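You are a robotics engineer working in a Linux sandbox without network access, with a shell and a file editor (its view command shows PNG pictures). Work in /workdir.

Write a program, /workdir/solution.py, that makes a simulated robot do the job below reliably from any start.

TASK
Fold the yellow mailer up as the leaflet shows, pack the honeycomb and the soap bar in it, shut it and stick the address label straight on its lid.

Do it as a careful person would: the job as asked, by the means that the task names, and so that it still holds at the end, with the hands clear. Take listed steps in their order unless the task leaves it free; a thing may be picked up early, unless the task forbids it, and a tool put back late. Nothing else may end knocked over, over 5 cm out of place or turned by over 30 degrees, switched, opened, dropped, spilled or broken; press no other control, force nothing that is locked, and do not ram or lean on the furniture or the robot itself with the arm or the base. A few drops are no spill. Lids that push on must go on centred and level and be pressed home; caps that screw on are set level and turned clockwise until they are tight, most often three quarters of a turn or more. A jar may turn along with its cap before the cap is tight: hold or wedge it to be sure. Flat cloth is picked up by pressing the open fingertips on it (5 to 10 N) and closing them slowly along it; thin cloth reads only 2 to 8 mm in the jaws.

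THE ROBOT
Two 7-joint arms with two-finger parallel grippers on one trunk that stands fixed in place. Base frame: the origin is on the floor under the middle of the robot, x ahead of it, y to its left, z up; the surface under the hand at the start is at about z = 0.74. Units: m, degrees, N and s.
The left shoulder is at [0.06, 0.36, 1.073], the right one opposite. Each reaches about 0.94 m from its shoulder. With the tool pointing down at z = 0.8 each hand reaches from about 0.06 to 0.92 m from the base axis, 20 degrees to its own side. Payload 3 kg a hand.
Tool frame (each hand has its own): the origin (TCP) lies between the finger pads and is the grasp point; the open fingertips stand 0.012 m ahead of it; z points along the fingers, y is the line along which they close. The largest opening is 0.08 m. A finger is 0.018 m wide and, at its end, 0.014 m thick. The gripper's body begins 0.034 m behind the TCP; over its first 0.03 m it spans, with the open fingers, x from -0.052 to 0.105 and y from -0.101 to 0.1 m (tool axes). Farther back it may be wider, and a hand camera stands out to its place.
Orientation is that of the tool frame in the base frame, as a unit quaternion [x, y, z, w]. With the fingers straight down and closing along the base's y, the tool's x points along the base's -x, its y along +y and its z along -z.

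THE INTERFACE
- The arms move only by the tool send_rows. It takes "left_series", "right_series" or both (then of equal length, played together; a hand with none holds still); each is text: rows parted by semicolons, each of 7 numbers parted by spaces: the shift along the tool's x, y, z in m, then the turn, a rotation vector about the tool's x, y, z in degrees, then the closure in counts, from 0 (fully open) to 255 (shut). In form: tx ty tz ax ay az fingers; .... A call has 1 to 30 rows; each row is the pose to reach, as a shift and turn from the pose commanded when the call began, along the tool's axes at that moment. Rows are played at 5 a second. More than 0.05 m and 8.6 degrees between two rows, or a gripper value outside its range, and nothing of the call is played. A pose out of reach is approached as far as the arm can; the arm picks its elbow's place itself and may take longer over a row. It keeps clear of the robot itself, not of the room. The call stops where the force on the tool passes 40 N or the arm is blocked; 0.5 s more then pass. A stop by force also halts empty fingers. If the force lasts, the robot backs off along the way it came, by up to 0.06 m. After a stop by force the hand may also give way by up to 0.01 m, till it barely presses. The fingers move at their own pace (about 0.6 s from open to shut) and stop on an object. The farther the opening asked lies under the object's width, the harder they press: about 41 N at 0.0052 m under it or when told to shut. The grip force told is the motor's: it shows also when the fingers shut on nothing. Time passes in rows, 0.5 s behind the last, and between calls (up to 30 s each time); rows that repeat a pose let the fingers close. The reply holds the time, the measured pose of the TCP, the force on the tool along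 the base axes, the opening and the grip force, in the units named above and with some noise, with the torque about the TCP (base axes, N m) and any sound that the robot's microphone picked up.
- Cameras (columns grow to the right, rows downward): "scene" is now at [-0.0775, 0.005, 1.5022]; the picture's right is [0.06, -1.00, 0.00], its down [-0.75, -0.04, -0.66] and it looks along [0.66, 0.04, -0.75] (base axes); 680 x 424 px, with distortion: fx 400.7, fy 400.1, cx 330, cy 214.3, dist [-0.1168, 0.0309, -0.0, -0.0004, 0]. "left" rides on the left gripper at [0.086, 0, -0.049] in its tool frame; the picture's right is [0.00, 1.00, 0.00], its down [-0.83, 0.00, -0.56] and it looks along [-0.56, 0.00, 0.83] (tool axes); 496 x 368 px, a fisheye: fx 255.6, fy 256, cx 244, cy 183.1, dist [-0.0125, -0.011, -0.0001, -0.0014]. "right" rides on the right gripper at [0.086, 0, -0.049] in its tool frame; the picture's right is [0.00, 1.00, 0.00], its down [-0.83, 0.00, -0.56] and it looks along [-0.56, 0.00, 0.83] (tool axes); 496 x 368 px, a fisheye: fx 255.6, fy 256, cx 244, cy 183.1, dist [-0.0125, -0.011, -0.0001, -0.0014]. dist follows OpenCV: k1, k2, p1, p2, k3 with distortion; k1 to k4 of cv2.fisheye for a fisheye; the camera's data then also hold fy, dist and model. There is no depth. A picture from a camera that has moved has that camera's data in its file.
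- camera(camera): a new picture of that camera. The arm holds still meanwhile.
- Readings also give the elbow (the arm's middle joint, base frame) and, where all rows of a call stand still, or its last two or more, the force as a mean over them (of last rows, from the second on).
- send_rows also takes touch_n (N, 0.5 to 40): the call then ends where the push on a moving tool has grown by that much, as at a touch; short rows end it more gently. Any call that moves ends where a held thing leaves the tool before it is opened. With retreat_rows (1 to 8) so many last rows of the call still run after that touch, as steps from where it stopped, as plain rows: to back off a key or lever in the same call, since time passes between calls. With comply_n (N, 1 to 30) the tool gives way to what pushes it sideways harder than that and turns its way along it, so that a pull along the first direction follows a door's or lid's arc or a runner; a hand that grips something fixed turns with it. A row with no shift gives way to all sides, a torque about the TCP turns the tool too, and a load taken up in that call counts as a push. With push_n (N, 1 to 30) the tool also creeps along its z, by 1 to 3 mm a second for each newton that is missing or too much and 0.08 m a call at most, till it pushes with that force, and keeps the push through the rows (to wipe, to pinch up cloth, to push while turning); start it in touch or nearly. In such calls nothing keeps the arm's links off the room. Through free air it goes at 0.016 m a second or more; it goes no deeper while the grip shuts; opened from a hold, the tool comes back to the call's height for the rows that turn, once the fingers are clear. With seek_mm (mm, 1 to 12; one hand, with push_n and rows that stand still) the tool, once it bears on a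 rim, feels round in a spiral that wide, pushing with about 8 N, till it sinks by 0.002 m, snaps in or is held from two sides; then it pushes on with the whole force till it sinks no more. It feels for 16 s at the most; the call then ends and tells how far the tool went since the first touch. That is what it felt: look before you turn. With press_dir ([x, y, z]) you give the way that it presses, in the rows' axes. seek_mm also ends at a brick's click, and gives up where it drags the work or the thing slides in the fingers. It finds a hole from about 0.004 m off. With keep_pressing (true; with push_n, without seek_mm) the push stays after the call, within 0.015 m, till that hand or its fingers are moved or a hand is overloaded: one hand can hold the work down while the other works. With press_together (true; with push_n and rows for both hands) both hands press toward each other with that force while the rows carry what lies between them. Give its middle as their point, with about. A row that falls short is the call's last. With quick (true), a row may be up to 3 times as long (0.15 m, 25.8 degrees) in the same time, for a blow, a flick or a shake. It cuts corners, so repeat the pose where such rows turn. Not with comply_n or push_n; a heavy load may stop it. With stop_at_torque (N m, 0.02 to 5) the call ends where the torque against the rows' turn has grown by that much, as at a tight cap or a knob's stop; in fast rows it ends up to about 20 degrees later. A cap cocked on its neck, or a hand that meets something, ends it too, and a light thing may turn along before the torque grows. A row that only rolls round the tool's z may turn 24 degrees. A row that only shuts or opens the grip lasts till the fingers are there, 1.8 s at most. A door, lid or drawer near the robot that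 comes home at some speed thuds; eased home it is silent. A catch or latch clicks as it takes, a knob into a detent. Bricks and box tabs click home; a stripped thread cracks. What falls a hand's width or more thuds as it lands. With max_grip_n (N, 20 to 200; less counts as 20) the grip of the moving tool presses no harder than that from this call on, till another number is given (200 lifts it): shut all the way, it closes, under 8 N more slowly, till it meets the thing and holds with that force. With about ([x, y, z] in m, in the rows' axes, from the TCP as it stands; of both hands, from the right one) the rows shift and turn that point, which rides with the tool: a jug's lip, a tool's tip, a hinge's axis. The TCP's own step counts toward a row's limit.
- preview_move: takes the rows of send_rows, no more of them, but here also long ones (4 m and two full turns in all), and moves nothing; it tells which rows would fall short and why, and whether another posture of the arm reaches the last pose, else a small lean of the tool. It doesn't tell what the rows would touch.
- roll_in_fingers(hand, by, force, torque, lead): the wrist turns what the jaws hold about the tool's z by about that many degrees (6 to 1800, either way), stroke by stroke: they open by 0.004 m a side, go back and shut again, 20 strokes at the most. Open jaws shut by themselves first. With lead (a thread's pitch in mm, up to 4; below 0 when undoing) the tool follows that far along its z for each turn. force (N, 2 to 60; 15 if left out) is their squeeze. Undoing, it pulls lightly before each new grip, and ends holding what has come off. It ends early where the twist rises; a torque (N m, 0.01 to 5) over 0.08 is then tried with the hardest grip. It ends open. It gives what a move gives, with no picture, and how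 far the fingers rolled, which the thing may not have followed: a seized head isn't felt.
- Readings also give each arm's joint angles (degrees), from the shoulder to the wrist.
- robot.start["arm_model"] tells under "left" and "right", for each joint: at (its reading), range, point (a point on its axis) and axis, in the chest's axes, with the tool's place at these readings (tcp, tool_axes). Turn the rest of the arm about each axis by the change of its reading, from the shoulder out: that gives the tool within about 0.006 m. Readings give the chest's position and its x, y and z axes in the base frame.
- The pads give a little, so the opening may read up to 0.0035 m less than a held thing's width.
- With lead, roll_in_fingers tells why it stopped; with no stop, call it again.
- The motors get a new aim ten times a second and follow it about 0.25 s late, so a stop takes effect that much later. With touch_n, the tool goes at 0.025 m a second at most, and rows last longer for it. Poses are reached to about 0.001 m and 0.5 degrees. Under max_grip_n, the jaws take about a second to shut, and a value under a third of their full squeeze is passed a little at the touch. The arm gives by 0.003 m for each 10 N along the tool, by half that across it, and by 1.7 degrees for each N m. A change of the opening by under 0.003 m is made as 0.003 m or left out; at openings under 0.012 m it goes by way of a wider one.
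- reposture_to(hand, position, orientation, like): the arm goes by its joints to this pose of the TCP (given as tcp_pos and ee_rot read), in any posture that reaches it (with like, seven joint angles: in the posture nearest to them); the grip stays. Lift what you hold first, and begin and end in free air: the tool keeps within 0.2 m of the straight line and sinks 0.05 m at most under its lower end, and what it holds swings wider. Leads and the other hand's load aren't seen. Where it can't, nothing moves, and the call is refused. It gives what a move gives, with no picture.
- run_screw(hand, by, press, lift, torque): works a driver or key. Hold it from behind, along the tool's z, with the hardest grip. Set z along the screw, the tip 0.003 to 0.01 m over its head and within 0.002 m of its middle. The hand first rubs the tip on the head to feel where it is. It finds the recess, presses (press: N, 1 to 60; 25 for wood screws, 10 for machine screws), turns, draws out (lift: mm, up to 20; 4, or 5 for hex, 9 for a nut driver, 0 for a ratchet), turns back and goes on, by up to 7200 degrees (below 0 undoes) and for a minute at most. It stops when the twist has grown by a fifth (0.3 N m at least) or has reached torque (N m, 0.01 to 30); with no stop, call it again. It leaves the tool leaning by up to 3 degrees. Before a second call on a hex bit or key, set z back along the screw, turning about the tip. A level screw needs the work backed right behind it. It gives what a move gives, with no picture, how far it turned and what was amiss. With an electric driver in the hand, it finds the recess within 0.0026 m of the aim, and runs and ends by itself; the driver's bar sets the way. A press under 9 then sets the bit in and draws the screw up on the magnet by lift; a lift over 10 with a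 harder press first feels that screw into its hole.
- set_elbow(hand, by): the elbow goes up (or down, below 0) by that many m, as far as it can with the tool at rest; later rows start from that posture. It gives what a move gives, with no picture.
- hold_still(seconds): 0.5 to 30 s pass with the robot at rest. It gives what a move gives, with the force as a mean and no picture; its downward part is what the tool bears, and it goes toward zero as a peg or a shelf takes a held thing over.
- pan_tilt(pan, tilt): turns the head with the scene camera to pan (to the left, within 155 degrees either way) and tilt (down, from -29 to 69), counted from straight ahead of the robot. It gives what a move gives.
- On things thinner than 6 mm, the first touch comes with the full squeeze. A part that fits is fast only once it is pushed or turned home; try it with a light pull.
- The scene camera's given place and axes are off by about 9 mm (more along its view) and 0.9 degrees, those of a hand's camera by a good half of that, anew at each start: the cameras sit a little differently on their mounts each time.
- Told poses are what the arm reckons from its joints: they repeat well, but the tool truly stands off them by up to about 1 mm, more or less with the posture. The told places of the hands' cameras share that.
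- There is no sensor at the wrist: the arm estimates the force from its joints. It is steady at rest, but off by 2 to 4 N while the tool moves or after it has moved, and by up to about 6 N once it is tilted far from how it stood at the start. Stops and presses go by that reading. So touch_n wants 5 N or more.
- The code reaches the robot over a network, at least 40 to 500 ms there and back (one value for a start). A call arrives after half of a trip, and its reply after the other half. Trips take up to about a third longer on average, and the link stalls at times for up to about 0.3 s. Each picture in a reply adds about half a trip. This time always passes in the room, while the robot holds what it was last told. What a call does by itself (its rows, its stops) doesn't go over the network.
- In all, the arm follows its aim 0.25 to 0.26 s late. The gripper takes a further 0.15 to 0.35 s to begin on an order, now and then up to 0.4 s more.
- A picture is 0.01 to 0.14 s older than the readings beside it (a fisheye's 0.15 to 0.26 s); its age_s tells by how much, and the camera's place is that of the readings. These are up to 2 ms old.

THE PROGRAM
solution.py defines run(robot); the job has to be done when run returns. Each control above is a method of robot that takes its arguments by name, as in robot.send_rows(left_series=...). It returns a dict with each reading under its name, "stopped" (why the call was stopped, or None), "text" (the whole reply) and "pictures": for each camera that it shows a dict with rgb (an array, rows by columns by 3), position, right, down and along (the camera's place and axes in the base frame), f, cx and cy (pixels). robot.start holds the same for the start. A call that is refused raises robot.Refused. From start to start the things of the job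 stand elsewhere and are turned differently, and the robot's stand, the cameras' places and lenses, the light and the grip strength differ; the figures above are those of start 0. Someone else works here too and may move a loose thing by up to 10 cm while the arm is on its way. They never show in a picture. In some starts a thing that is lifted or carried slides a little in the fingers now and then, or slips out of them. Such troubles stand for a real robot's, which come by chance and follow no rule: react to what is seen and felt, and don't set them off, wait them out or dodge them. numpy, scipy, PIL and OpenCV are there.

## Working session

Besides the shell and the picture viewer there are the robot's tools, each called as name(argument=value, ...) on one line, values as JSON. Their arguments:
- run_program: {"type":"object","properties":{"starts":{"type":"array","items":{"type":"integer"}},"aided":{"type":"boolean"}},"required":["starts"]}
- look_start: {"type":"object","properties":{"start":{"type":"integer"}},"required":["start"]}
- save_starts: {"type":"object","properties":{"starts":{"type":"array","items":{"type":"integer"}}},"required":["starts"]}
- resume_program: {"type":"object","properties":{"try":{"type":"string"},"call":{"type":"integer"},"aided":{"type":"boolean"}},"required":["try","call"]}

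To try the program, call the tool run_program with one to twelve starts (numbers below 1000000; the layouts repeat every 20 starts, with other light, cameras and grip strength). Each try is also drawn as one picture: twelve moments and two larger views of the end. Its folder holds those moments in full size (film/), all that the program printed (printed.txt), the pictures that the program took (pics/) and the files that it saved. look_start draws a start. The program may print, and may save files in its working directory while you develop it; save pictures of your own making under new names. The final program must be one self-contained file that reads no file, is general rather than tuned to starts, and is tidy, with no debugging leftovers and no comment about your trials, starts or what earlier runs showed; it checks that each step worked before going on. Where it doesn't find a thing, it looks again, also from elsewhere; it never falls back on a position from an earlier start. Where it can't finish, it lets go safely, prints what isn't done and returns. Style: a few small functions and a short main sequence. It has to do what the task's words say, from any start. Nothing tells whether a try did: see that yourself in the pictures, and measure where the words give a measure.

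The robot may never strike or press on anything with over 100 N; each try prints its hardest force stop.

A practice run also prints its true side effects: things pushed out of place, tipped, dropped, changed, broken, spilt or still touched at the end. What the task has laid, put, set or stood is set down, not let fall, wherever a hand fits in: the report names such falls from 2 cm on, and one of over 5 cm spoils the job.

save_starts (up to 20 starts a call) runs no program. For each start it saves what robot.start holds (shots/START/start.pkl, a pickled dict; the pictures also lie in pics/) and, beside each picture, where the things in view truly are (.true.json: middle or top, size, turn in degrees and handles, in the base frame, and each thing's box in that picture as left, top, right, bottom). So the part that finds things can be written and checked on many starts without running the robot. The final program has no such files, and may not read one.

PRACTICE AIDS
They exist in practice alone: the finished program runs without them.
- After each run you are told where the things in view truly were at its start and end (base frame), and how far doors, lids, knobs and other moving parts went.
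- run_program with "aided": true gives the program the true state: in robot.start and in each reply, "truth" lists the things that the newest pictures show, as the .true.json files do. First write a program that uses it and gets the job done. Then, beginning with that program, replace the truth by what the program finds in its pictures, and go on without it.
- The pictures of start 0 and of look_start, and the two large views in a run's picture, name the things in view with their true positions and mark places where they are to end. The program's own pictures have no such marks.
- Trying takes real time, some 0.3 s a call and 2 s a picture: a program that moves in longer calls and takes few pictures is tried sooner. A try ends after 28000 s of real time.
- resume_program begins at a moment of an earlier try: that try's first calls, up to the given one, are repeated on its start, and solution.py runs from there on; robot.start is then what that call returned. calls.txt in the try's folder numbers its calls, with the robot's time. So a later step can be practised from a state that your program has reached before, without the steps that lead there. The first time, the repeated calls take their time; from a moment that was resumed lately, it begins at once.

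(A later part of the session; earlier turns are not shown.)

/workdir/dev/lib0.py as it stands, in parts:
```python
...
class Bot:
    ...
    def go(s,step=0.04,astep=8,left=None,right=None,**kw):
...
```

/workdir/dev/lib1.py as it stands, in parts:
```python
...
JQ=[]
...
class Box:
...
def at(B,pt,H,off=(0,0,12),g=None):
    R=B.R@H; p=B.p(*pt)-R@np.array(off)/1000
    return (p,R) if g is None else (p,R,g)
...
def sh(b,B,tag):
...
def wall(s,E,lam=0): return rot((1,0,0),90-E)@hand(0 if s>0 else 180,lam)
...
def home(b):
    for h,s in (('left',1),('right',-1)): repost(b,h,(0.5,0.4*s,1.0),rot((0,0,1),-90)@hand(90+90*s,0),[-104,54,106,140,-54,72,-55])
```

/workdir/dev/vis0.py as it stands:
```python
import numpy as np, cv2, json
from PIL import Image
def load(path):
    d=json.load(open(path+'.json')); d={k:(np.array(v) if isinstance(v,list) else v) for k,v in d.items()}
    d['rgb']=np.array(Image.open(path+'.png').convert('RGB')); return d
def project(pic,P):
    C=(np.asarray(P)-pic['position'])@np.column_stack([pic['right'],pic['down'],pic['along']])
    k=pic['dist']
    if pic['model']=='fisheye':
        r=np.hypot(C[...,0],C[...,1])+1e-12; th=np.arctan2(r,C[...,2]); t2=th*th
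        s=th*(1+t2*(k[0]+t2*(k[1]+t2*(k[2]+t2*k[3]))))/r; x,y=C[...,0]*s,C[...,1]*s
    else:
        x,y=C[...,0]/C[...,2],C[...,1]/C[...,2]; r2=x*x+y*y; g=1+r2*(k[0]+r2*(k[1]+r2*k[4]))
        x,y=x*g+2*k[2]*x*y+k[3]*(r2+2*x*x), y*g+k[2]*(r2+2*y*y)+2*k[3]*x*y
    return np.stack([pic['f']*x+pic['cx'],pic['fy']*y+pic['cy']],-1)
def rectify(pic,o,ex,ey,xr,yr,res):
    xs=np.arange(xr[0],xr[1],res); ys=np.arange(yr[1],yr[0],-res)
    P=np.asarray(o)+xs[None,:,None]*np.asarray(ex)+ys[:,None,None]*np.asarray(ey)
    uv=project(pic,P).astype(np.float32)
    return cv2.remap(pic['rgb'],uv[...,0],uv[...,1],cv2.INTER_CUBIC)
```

run_program(starts=[10,6,20], aided=true)

```text
start 10: the program ran to its end; ended at 54 s after 41 calls; force stops 0; side effects: none; picture: runs/041_start10/film.png
truly, at the start (base frame, m): yellow mailer middle [0.437, 0.051, 0.741], turned -116.0 degrees; honeycomb middle [0.453, 0.411, 0.75], turned 119.0 degrees; yellow mailer inside top [0.441, 0.049, 0.743], turned -116.0 degrees; soap bar middle [0.674, 0.251, 0.749], turned -31.0 degrees; address label middle [0.512, -0.283, 0.815], turned -69.0 degrees; label feeder middle [0.543, -0.271, 0.777], turned -69.0 degrees; yellow mailer left front ear middle [0.405, 0.192, 0.741], turned to -0.0 degrees (shut 90.0, open 0.0); yellow mailer right back ear middle [0.47, -0.091, 0.741], turned to 0.0 degrees (shut 90.0, open 0.0); yellow mailer right lid wing middle [0.559, -0.121, 0.741], turned to 0.0 degrees (shut 90.0, open 0.0); yellow mailer left inner wall middle [0.521, 0.22, 0.741], turned to 0.0 degrees (shut 90.0, open 0.0); yellow mailer left wall top middle [0.506, 0.19, 0.741], turned to 0.0 degrees (shut 90.0, open 0.0); yellow mailer left outer wall middle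 [0.49, 0.158, 0.741], turned to 0.0 degrees (shut 90.0, open 0.0); yellow mailer right wall top middle [0.368, -0.088, 0.741], turned to 0.0 degrees (shut 90.0, open 0.0); yellow mailer right inner wall middle [0.353, -0.119, 0.741], turned to 0.0 degrees (shut 90.0, open 0.0); yellow mailer right outer wall middle [0.384, -0.057, 0.741], turned to 0.0 degrees (shut 90.0, open 0.0); yellow mailer lid middle [0.602, -0.031, 0.741], turned to -0.0 degrees (shut 90.0, open 0.0)
truly, at the end (base frame, m): yellow mailer middle [0.438, 0.049, 0.742], turned -116.0 degrees; honeycomb middle [0.453, 0.411, 0.75], turned 119.0 degrees; yellow mailer inside top [0.441, 0.047, 0.743], turned -116.0 degrees; soap bar middle [0.674, 0.251, 0.749], turned -31.0 degrees; address label middle [0.512, -0.283, 0.815], turned -69.0 degrees; yellow mailer front wall middle [0.354, 0.09, 0.742], turned to 0.7 degrees (shut 90.0, open 0.0); yellow mailer lid middle [0.604, -0.031, 0.741], turned to 0.0 degrees (shut 90.0, open 0.0); yellow mailer left lid wing middle [0.648, 0.058, 0.742], turned to 0.1 degrees (shut 90.0, open 0.0); yellow mailer left front ear middle [0.404, 0.19, 0.742], turned to 0.0 degrees (shut 90.0, open 0.0); yellow mailer tuck flap middle [0.683, -0.07, 0.742], turned to 0.0 degrees (shut 90.0, open 0.0); yellow mailer left outer wall middle [0.49, 0.157, 0.742], turned to 0.0 degrees (shut 90.0, open 0.0); yellow mailer back wall middle [0.522, 0.008, 0.742], turned to -0.1 degrees (shut 90.0, open 0.0); yellow mailer left back ear middle [0.569, 0.11, 0.742], turned to 0.0 degrees (shut 90.0, open 0.0); yellow mailer left wall top middle [0.505, 0.188, 0.742], turned to 0.1 degrees (shut 90.0, open 0.0); yellow mailer right lid wing middle [0.561, -0.122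, 0.742], turned to 0.0 degrees (shut 90.0, open 0.0); yellow mailer right front ear middle [0.306, -0.012, 0.742], turned to -0.0 degrees (shut 90.0, open 0.0)
truly, parts that move: yellow mailer left front ear turns from 90 (shut) to 0 (open) degrees: -0 at the start, -0 to 0.1 on the way, 0 at the end; yellow mailer right back ear turns from 90 (shut) to 0 (open) degrees: 0 at the start, 0 to 0 on the way, 0 at the end; yellow mailer right lid wing turns from 90 (shut) to 0 (open) degrees: 0 at the start, 0 to 0 on the way, 0 at the end; yellow mailer left inner wall turns from 90 (shut) to 0 (open) degrees: 0 at the start, 0 to 0 on the way, 0 at the end; yellow mailer left wall top turns from 90 (shut) to 0 (open) degrees: 0 at the start, 0 to 0.1 on the way, 0.1 at the end; yellow mailer left outer wall turns from 90 (shut) to 0 (open) degrees: 0 at the start, -0.1 to 0 on the way, 0 at the end; yellow mailer right wall top turns from 90 (shut) to 0 (open) degrees: 0 at the start, 0 to 0 on the way, 0 at the end; yellow mailer right inner wall turns from 90 (shut) to 0 (open) degrees: 0 at the start, 0 to 0 on the way, 0 at the end
catch W0.8 P6.1 l e[1,0,1] F[1,0,0] r e[-1,5,8] F[1,2,16]  | [0.439, 0.05, 0.742] y-116 t0
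catch W1.0 P8.0 l e[1,-5,1] F[0,-12,3] r e[-1,6,8] F[-1,5,14] F=7 B=9 lid=2 | [0.441, 0.048, 0.756] y-116 t11
lift    l e[0,0,1] F[1,0,0] r e[-1,6,8] F[-1,5,14] F=1 | [0.44, 0.049, 0.742] y-116 t0
back    l e[1,-1,1] F[1,-1,0] r e[-1,6,8] F[0,5,14] F=1 | [0.44, 0.049, 0.742] y-116 t0
under -88 l e[0,-1,1] F[3,0,0] r e[-1,6,8] F[0,4,15] F=1 | [0.44, 0.049, 0.742] y-116 t0
grip    l e[0,0,1] F[2,0,0] r e[-1,2,0] F[0,0,-2] F=1 | [0.438, 0.049, 0.742] y-116 t0
0.0 17.0

start 6: the program ran to its end; ended at 75 s after 61 calls; force stops 0; side effects: none; picture: runs/041_start6/film.png
truly, at the start (base frame, m): yellow mailer middle [0.392, 0.085, 0.741], turned -111.0 degrees; honeycomb middle [0.376, 0.402, 0.75], turned -145.0 degrees; yellow mailer inside top [0.396, 0.084, 0.743], turned -111.0 degrees; soap bar middle [0.63, 0.426, 0.749], turned -105.0 degrees; address label middle [0.326, -0.258, 0.815], turned -63.0 degrees; yellow mailer right lid wing middle [0.529, -0.075, 0.741], turned to 0.0 degrees (shut 90.0, open 0.0); yellow mailer lid middle [0.564, 0.019, 0.741], turned to -0.0 degrees (shut 90.0, open 0.0); yellow mailer tuck flap middle [0.646, -0.013, 0.741], turned to -0.0 degrees (shut 90.0, open 0.0); yellow mailer back wall middle [0.479, 0.052, 0.741], turned to -0.0 degrees (shut 90.0, open 0.0); yellow mailer right back ear middle [0.437, -0.053, 0.741], turned to 0.0 degrees (shut 90.0, open 0.0); yellow mailer left inner wall middle [0.46, 0.262, 0.741], turned to 0.0 degrees (shut 90.0, open 0.0); yellow mailer left lid wing middle [0.601, 0.112, 0.741], turned to 0.0 degrees (shut 90.0, open 0.0); yellow mailer left front ear middle [0.347, 0.223, 0.741], turned to -0.0 degrees (shut 90.0, open 0.0); yellow mailer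 left wall top middle [0.448, 0.23, 0.741], turned to 0.0 degrees (shut 90.0, open 0.0); yellow mailer left outer wall middle [0.435, 0.197, 0.741], turned to 0.0 degrees (shut 90.0, open 0.0); yellow mailer left back ear middle [0.518, 0.157, 0.741], turned to 0.0 degrees (shut 90.0, open 0.0)
truly, at the end (base frame, m): yellow mailer middle [0.392, 0.086, 0.742], turned -111.0 degrees; honeycomb middle [0.376, 0.402, 0.75], turned -145.0 degrees; yellow mailer inside top [0.396, 0.084, 0.743], turned -111.0 degrees; soap bar middle [0.63, 0.426, 0.749], turned -105.0 degrees; address label middle [0.326, -0.258, 0.815], turned -63.0 degrees; yellow mailer front wall middle [0.305, 0.119, 0.742], turned to -0.0 degrees (shut 90.0, open 0.0); yellow mailer lid middle [0.564, 0.019, 0.741], turned to -0.0 degrees (shut 90.0, open 0.0); yellow mailer left lid wing middle [0.601, 0.113, 0.742], turned to 0.0 degrees (shut 90.0, open 0.0); yellow mailer left front ear middle [0.347, 0.223, 0.742], turned to 0.0 degrees (shut 90.0, open 0.0); yellow mailer tuck flap middle [0.646, -0.012, 0.742], turned to 0.0 degrees (shut 90.0, open 0.0); yellow mailer left outer wall middle [0.435, 0.198, 0.742], turned to 0.0 degrees (shut 90.0, open 0.0); yellow mailer back wall middle [0.479, 0.052, 0.742], turned to 0.0 degrees (shut 90.0, open 0.0); yellow mailer left back ear middle [0.518, 0.158, 0.742], turned to 0.0 degrees (shut 90.0, open 0.0); yellow mailer left wall top middle [0.447, 0.23, 0.742], turned to -0.0 degrees (shut 90.0, open 0.0); yellow mailer right lid wing middle [0.529, -0.075, 0.742], turned to 0.0 degrees (shut 90.0, open 0.0); yellow mailer right front ear middle [0.266, 0.014, 0.742], turned to 0.0 degrees (shut 90.0, open 0.0)
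truly, parts that move: yellow mailer right lid wing turns from 90 (shut) to 0 (open) degrees: 0 at the start, 0 to 0 on the way, 0 at the end; yellow mailer lid turns from 90 (shut) to 0 (open) degrees: -0 at the start, -0 to -0 on the way, -0 at the end; yellow mailer tuck flap turns from 90 (shut) to 0 (open) degrees: -0 at the start, -0 to -0 on the way, 0 at the end; yellow mailer back wall turns from 90 (shut) to 0 (open) degrees: -0 at the start, -0 to -0 on the way, 0 at the end; yellow mailer right back ear turns from 90 (shut) to 0 (open) degrees: 0 at the start, 0 to 0 on the way, 0 at the end; yellow mailer left inner wall turns from 90 (shut) to 0 (open) degrees: 0 at the start, 0 to 0 on the way, 0 at the end; yellow mailer left lid wing turns from 90 (shut) to 0 (open) degrees: 0 at the start, 0 to 0 on the way, 0 at the end; yellow mailer left front ear turns from 90 (shut) to 0 (open) degrees: -0 at the start, -0 to -0 on the way, 0 at the end
catch W5.3 P15.5 l e[1,1,2] F[0,0,2] r e[0,0,8] F[5,-1,16]  | [0.392, 0.085, 0.742] y-111 t0
catch W2.5 P15.5 l e[1,1,1] F[-2,-2,2] r e[-1,0,8] F[5,-1,16]  | [0.392, 0.085, 0.742] y-111 t0
catch W1.4 P15.5 l e[2,2,2] F[1,-1,2] r e[-1,0,8] F[5,-1,16]  | [0.392, 0.086, 0.742] y-111 t0
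lift    l e[1,2,1] F[0,1,1] r e[-1,0,8] F[5,-1,17]  | [0.392, 0.086, 0.742] y-111 t0
back    l e[1,1,2] F[-1,-3,4] r e[-1,0,8] F[4,-1,16]  | [0.392, 0.086, 0.742] y-111 t0
under -88 l e[2,1,2] F[0,-3,2] r e[-1,0,8] F[5,-1,17]  | [0.392, 0.086, 0.742] y-111 t0
grip    l e[1,2,2] F[0,-1,1] r e[0,0,-1] F[0,-1,-2]  | [0.392, 0.086, 0.742] y-111 t0
0.0 19.2

start 20: the program ran to its end; ended at 121 s after 71 calls; force stops 0; side effects: none; picture: runs/041_start20/film.png
truly, at the start (base frame, m): yellow mailer middle [0.515, 0.03, 0.741], turned -97.0 degrees; honeycomb middle [0.651, 0.3, 0.75], turned 115.0 degrees; yellow mailer inside top [0.519, 0.029, 0.743], turned -97.0 degrees; soap bar middle [0.652, 0.439, 0.749], turned 99.0 degrees; address label middle [0.5, -0.269, 0.815], turned -104.0 degrees; yellow mailer left inner wall middle [0.539, 0.217, 0.741], turned to 0.0 degrees (shut 90.0, open 0.0); yellow mailer left wall top middle [0.535, 0.183, 0.741], turned to 0.0 degrees (shut 90.0, open 0.0); yellow mailer left front ear middle [0.438, 0.153, 0.741], turned to -0.0 degrees (shut 90.0, open 0.0); yellow mailer left outer wall middle [0.53, 0.149, 0.741], turned to 0.0 degrees (shut 90.0, open 0.0); yellow mailer left back ear middle [0.62, 0.129, 0.741], turned to 0.0 degrees (shut 90.0, open 0.0); label feeder middle [0.532, -0.276, 0.777], turned -104.0 degrees; yellow mailer right lid wing middle [0.685, -0.094, 0.741], turned to 0.0 degrees (shut 90.0, open 0.0); yellow mailer right back ear middle [0.591, -0.093, 0.741], turned to 0.0 degrees (shut 90.0, open 0.0); yellow mailer front wall middle [0.423, 0.042, 0.741], turned to 0.0 degrees (shut 90.0, open 0.0); yellow mailer right wall top middle [0.494, -0.124, 0.741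], turned to 0.0 degrees (shut 90.0, open 0.0); yellow mailer right inner wall middle [0.49, -0.158, 0.741], turned to 0.0 degrees (shut 90.0, open 0.0)
truly, at the end (base frame, m): yellow mailer middle [0.517, 0.03, 0.741], turned -97.0 degrees; honeycomb middle [0.651, 0.3, 0.75], turned 115.0 degrees; yellow mailer inside top [0.521, 0.03, 0.743], turned -97.0 degrees; soap bar middle [0.652, 0.439, 0.749], turned 99.0 degrees; address label middle [0.5, -0.269, 0.815], turned -104.0 degrees; yellow mailer front wall middle [0.441, 0.04, 0.769], turned to 62.8 degrees (shut 90.0, open 0.0); yellow mailer left front ear middle [0.456, 0.151, 0.768], turned to 0.0 degrees (shut 90.0, open 0.0); yellow mailer left outer wall middle [0.531, 0.15, 0.742], turned to 0.2 degrees (shut 90.0, open 0.0); yellow mailer right front ear middle [0.428, -0.072, 0.768], turned to 0.0 degrees (shut 90.0, open 0.0); yellow mailer left wall top middle [0.536, 0.184, 0.742], turned to -0.0 degrees (shut 90.0, open 0.0); yellow mailer back wall middle [0.591, 0.021, 0.77], turned to 65.3 degrees (shut 90.0, open 0.0); yellow mailer right outer wall middle [0.502, -0.089, 0.742], turned to 0.2 degrees (shut 90.0, open 0.0); yellow mailer left back ear middle [0.604, 0.133, 0.769], turned to 0.0 degrees (shut 90.0, open 0.0); yellow mailer left inner wall middle [0.54, 0.218, 0.742], turned to -0.0 degrees (shut 90.0, open 0.0); yellow mailer right wall top middle [0.498, -0.123, 0.742], turned to -0.0 degrees (shut 90.0, open 0.0); yellow mailer lid middle [0.629, 0.017, 0.853], turned to 0.1 degrees (shut 90.0, open 0.0)
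truly, parts that move: yellow mailer left inner wall turns from 90 (shut) to 0 (open) degrees: 0 at the start, 0 to 0 on the way, -0 at the end; yellow mailer left wall top turns from 90 (shut) to 0 (open) degrees: 0 at the start, 0 to 0 on the way, -0 at the end; yellow mailer left front ear turns from 90 (shut) to 0 (open) degrees: -0 at the start, -0 to -0 on the way, 0 at the end; yellow mailer left outer wall turns from 90 (shut) to 0 (open) degrees: 0 at the start, -0.1 to 0.7 on the way, 0.2 at the end; yellow mailer left back ear turns from 90 (shut) to 0 (open) degrees: 0 at the start, -0.1 to 0 on the way, 0 at the end; yellow mailer right lid wing turns from 90 (shut) to 0 (open) degrees: 0 at the start, 0 to 0.2 on the way, 0.2 at the end; yellow mailer right back ear turns from 90 (shut) to 0 (open) degrees: 0 at the start, 0 to 0.1 on the way, 0 at the end; yellow mailer front wall turns from 90 (shut) to 0 (open) degrees: 0 at the start, -20.5 to 110.9 on the way, 62.8 at the end
catch W1.2 P9.9 l e[0,0,0] F[0,-1,0] r e[0,4,8] F[2,6,9] F=0 | [0.522, 0.029, 0.742] y-98 t0
catch W0.8 P15.5 l e[2,-3,0] F[1,-10,1] r e[0,5,8] F[2,8,9] F=3 B=7 lid=4 | [0.531, 0.027, 0.757] y-97 t11
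lift    l e[2,-3,2] F[1,-10,7] r e[0,5,8] F[2,8,9] F=23 B=32 lid=0 | [0.54, 0.026, 0.775] y-97 t32
back    l e[0,0,0] F[0,-1,1] r e[0,5,8] F[2,6,11] F=8 B=9 | [0.531, 0.028, 0.752] y-97 t9
under -88 l e[0,1,0] F[2,0,0] r e[0,5,8] F[1,6,9] F=8 B=9 | [0.531, 0.028, 0.752] y-97 t9
grip    l e[0,1,0] F[0,-1,2] r e[0,1,2] F[0,3,0] F=46 B=10 Lo=0 | [0.542, 0.026, 0.753] y-97 t10
0.0029 38.3
s 42.83938997387028
top     l e[1,2,2] F[0,2,5] r e[0,0,1] F[0,3,2] F=-20 B=135 lid=0 tuck=1 | [0.618, 0.017, 0.785] y-97 t135
down    l e[1,1,0] F[0,0,3] r e[0,0,1] F[0,2,2] F=58 B=64 | [0.519, 0.029, 0.742] y-97 t1
F112    l e[1,1,0] F[0,2,0] r e[1,0,1] F[-1,2,2] F=111 B=65 | [0.517, 0.03, 0.742] y-97 t0
open    l e[1,1,0] F[1,-1,0] r e[0,0,1] F[0,2,1] F=63 B=65 | [0.517, 0.03, 0.741] y-97 t0
```

```bash
cd /workdir; cat > dev/e23.py <<'E'
def run(robot):
    b=Bot(robot); home(b); JQ[:]=['left']
    for y,lam in ((0.0,0),(0.1,0),(0.2,0),(0.0,20),(0.1,20)):
        B=Box(0.28,y,-90)
        b.go(left=[at(B,(0,50,120),wall(-1,90,lam),(0,0,12),0),at(B,(0,-30,60),wall(-1,90,lam))])
        b.go(left=[at(B,(0,-80,30),wall(-1,90,lam)),at(B,(0,-80,-10),wall(-1,90,lam))]); sh(b,B,'y%.1f l%d'%(y,lam))
        b.go(left=[at(B,(0,-30,60),wall(-1,90,lam)),at(B,(0,50,120),wall(-1,90,lam))])
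    b.r.camera(camera='scene')
E
cat dev/lib0.py dev/lib1.py dev/lib2.py dev/lib3.py dev/e23.py > solution.py; python3 -c "
import pickle;d=pickle.load(open('/workdir/shots/0/start.pkl','rb'));print(d['arm_model']['left']['range']);print(d.keys())"
```

```text
[[-164.0, 164.0], [-99.0, 99.0], [-164.0, 164.0], [6.0, 174.0], [-164.0, 164.0], [-33.0, 179.0], [-209.0, 119.0]]
dict_keys(['stopped', 'text', 't', 'left_tcp_pos', 'left_ee_rot', 'left_contact_force', 'left_moment', 'left_opening', 'left_finger_force', 'left_joint angles', 'left_elbow', 'right_tcp_pos', 'right_ee_rot', 'right_contact_force', 'right_moment', 'right_opening', 'right_finger_force', 'right_joint angles', 'right_elbow', 'chest position', 'chest axes', 'head pan, tilt', 'pictures', 'arm_model'])
```

run_program(starts=[1], aided=true)

```text
start 1: the program ran to its end; ended at 40 s after 18 calls; force stops 0; side effects: none; picture: runs/042_start1/film.png
truly, at the start (base frame, m): yellow mailer middle [0.741, 0.043, 0.741], turned 73.0 degrees; honeycomb middle [0.585, 0.31, 0.75], turned -69.0 degrees; yellow mailer inside top [0.737, 0.044, 0.743], turned 73.0 degrees; soap bar middle [0.689, 0.407, 0.749], turned 11.0 degrees; address label middle [0.682, -0.403, 0.815], turned -54.0 degrees; yellow mailer right lid wing middle [0.593, 0.194, 0.741], turned to 0.0 degrees (shut 90.0, open 0.0); yellow mailer right back ear middle [0.686, 0.178, 0.741], turned to 0.0 degrees (shut 90.0, open 0.0); yellow mailer left inner wall middle [0.685, -0.137, 0.741], turned to 0.0 degrees (shut 90.0, open 0.0); yellow mailer left wall top middle [0.695, -0.105, 0.741], turned to 0.0 degrees (shut 90.0, open 0.0); yellow mailer left outer wall middle [0.706, -0.071, 0.741], turned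 to 0.0 degrees (shut 90.0, open 0.0); yellow mailer tuck flap middle [0.481, 0.123, 0.741], turned to -0.0 degrees (shut 90.0, open 0.0); yellow mailer lid middle [0.565, 0.098, 0.741], turned to -0.0 degrees (shut 90.0, open 0.0); yellow mailer left back ear middle [0.62, -0.037, 0.741], turned to 0.0 degrees (shut 90.0, open 0.0); yellow mailer left front ear middle [0.796, -0.091, 0.741], turned to -0.0 degrees (shut 90.0, open 0.0); yellow mailer right inner wall middle [0.797, 0.224, 0.741], turned to 0.0 degrees (shut 90.0, open 0.0); yellow mailer right wall top middle [0.787, 0.191, 0.741], turned to 0.0 degrees (shut 90.0, open 0.0)
truly, at the end (base frame, m): yellow mailer middle [0.741, 0.043, 0.741], turned 73.0 degrees; honeycomb middle [0.585, 0.31, 0.75], turned -69.0 degrees; yellow mailer inside top [0.737, 0.044, 0.743], turned 73.0 degrees; soap bar middle [0.689, 0.407, 0.749], turned 11.0 degrees; address label middle [0.682, -0.403, 0.815], turned -54.0 degrees; yellow mailer tuck flap middle [0.481, 0.123, 0.741], turned to -0.0 degrees (shut 90.0, open 0.0); yellow mailer left lid wing middle [0.534, 0.002, 0.741], turned to 0.0 degrees (shut 90.0, open 0.0); yellow mailer lid middle [0.565, 0.098, 0.741], turned to -0.0 degrees (shut 90.0, open 0.0); yellow mailer right lid wing middle [0.593, 0.194, 0.741], turned to 0.0 degrees (shut 90.0, open 0.0); label feeder middle [0.709, -0.383, 0.777], turned -54.0 degrees; yellow mailer left back ear middle [0.62, -0.037, 0.741], turned to 0.0 degrees (shut 90.0, open 0.0); yellow mailer back wall middle [0.652, 0.071, 0.741], turned to -0.0 degrees (shut 90.0, open 0.0); yellow mailer right back ear middle [0.686, 0.178, 0.741], turned to 0.0 degrees (shut 90.0, open 0.0); yellow mailer left inner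 wall middle [0.685, -0.137, 0.741], turned to 0.0 degrees (shut 90.0, open 0.0); yellow mailer left outer wall middle [0.706, -0.071, 0.741], turned to 0.0 degrees (shut 90.0, open 0.0); yellow mailer left wall top middle [0.695, -0.105, 0.741], turned to 0.0 degrees (shut 90.0, open 0.0)
truly, parts that move: yellow mailer right lid wing turns from 90 (shut) to 0 (open) degrees: 0 at the start, 0 to 0 on the way, 0 at the end; yellow mailer right back ear turns from 90 (shut) to 0 (open) degrees: 0 at the start, 0 to 0 on the way, 0 at the end; yellow mailer left inner wall turns from 90 (shut) to 0 (open) degrees: 0 at the start, 0 to 0 on the way, 0 at the end; yellow mailer left wall top turns from 90 (shut) to 0 (open) degrees: 0 at the start, 0 to 0 on the way, 0 at the end; yellow mailer left outer wall turns from 90 (shut) to 0 (open) degrees: 0 at the start, 0 to 0 on the way, 0 at the end; yellow mailer tuck flap turns from 90 (shut) to 0 (open) degrees: -0 at the start, -0 to -0 on the way, -0 at the end; yellow mailer lid turns from 90 (shut) to 0 (open) degrees: -0 at the start, -0 to -0 on the way, -0 at the end; yellow mailer left back ear turns from 90 (shut) to 0 (open) degrees: 0 at the start, 0 to 0 on the way, 0 at the end
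y0.0 l0 l e[0,0,0] F[1,1,0] r e[0,0,0] F[0,1,0]  | [0.741, 0.043, 0.741] y73 t0
      q [4, 36, 50, 148, -77, 28, 33]
      ! left hand out of reach, approached as far as the arm can: row 4 (row 4: the arm would meet the robot's body; short by 0.017 m and 0.0 degrees)
y0.1 l0 l e[0,0,0] F[-1,2,0] r e[0,0,0] F[1,-1,1]  | [0.741, 0.043, 0.741] y73 t0
      q [-44, 38, 78, 162, -79, 38, 17]
      ! left hand out of reach, approached as far as the arm can: row 1 (row 1: the arm would meet the robot's body; short by 0.028 m and 0.0 degrees)
y0.2 l0 l e[0,0,0] F[0,2,0] r e[0,0,0] F[-1,0,0]  | [0.741, 0.043, 0.741] y73 t0
      q [-97, 21, 115, 173, -51, 25, -22]
      ! left hand out of reach, approached as far as the arm can: row 1 (row 1: the arm would meet the robot's body; short by 0.038 m and 0.0 degrees)
y0.0 l20 l e[0,0,0] F[0,1,1] r e[0,0,0] F[0,0,0]  | [0.741, 0.043, 0.741] y73 t0
      q [39, 29, 24, 163, 2, -27, -33]
      ! left hand out of reach, approached as far as the arm can: row 4 (row 4: the arm would meet the robot's body; short by 0.017 m and 0.0 degrees)
y0.1 l20 l e[0,0,0] F[0,0,1] r e[0,0,0] F[0,-2,0]  | [0.741, 0.043, 0.741] y73 t0
      q [44, 17, 17, 156, 152, 11, -182]
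      ! left hand out of reach, approached as far as the arm can: row 4 (row 4: the arm would meet the robot's body; short by 0.019 m and 0.0 degrees)
```

```bash
cd /workdir && cat > dev/v1.py <<'E'
exec(open('/workdir/dev/vis0.py').read())
import json
ims=[]
for s in range(20):
    p=load(f'shots/{s}/pics/000_scene')
    im=rectify(p,(0,0,0.74),(0,-1,0),(1,0,0),(-0.9,0.9),(0.1,1.3),0.004)
    f=im.astype(float); blue=(f[...,2]>f[...,0]*1.12)&(f[...,2]>50)
    rows=blue[:,100:350].mean(1); xs=1.3-np.arange(len(rows))*0.004
    e=xs[rows>0.4].min(); r=(xs>e+0.03)&(xs<e+0.2); cols=blue[r].mean(0); ys=0.9-np.arange(len(cols))*0.004
    print(s,round(e,3),round(ys[cols>0.3].max(),2),round(ys[cols>0.3].min(),2))
    cv2.putText(im,str(s),(5,25),0,0.8,(255,255,0),2); ims.append(im)
G=np.vstack([np.hstack(ims[i:i+4]) for i in range(0,20,4)])
Image.fromarray(G).resize((1620,1350)).save('pics/all.png')
E
python3 dev/v1.py | tr '\n' ';'
```

```text
0 0.368 0.71 -0.64;1 0.512 0.6 -0.72;2 0.496 0.61 -0.7;3 0.184 0.68 -0.66;4 0.268 0.64 -0.64;5 0.36 0.53 -0.78;6 0.208 0.75 -0.53;7 0.304 0.56 -0.72;8 0.2 0.68 -0.59;9 0.304 0.79 -0.53;10 0.296 0.7 -0.58;11 0.196 0.64 -0.64;12 0.304 0.63 -0.64;13 0.396 0.6 -0.68;14 0.368 0.63 -0.7;Traceback (most recent call last):
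  File "/workdir/dev/v1.py", line 9, in <module>
    e=xs[rows>0.4].min(); r=(xs>e+0.03)&(xs<e+0.2); cols=blue[r].mean(0); ys=0.9-np.arange(len(cols))*0.004
    return umr_minimum(a, axis, None, out, keepdims, initial, where)
ValueError: zero-size array to reduction operation minimum which has no identity
```

View /workdir/pics/all.png

```text
The path /workdir/pics/all.png does not exist. Please provide a valid path.
```

```bash
cd /workdir && sed -i 's/f\[...,0\]\*1.12/f[...,0]*1.03/; s/rows>0.4/rows>0.3/' dev/v1.py && python3 dev/v1.py | tr '\n' ';'
```

```text
0 0.368 0.71 -0.64;1 0.508 0.6 -0.72;2 0.484 0.61 -0.7;3 0.18 0.68 -0.66;4 0.268 0.64 -0.64;5 0.36 0.53 -0.78;6 0.208 0.75 -0.54;7 0.3 0.56 -0.72;8 0.2 0.68 -0.59;9 0.304 0.79 -0.53;10 0.292 0.7 -0.58;11 0.196 0.65 -0.64;12 0.304 0.64 -0.64;13 0.392 0.6 -0.68;14 0.368 0.9 -0.7;15 0.268 0.69 -0.61;16 0.208 0.6 -0.68;17 0.356 0.65 -0.62;18 0.256 0.65 -0.63;19 0.26 0.67 -0.64;
```

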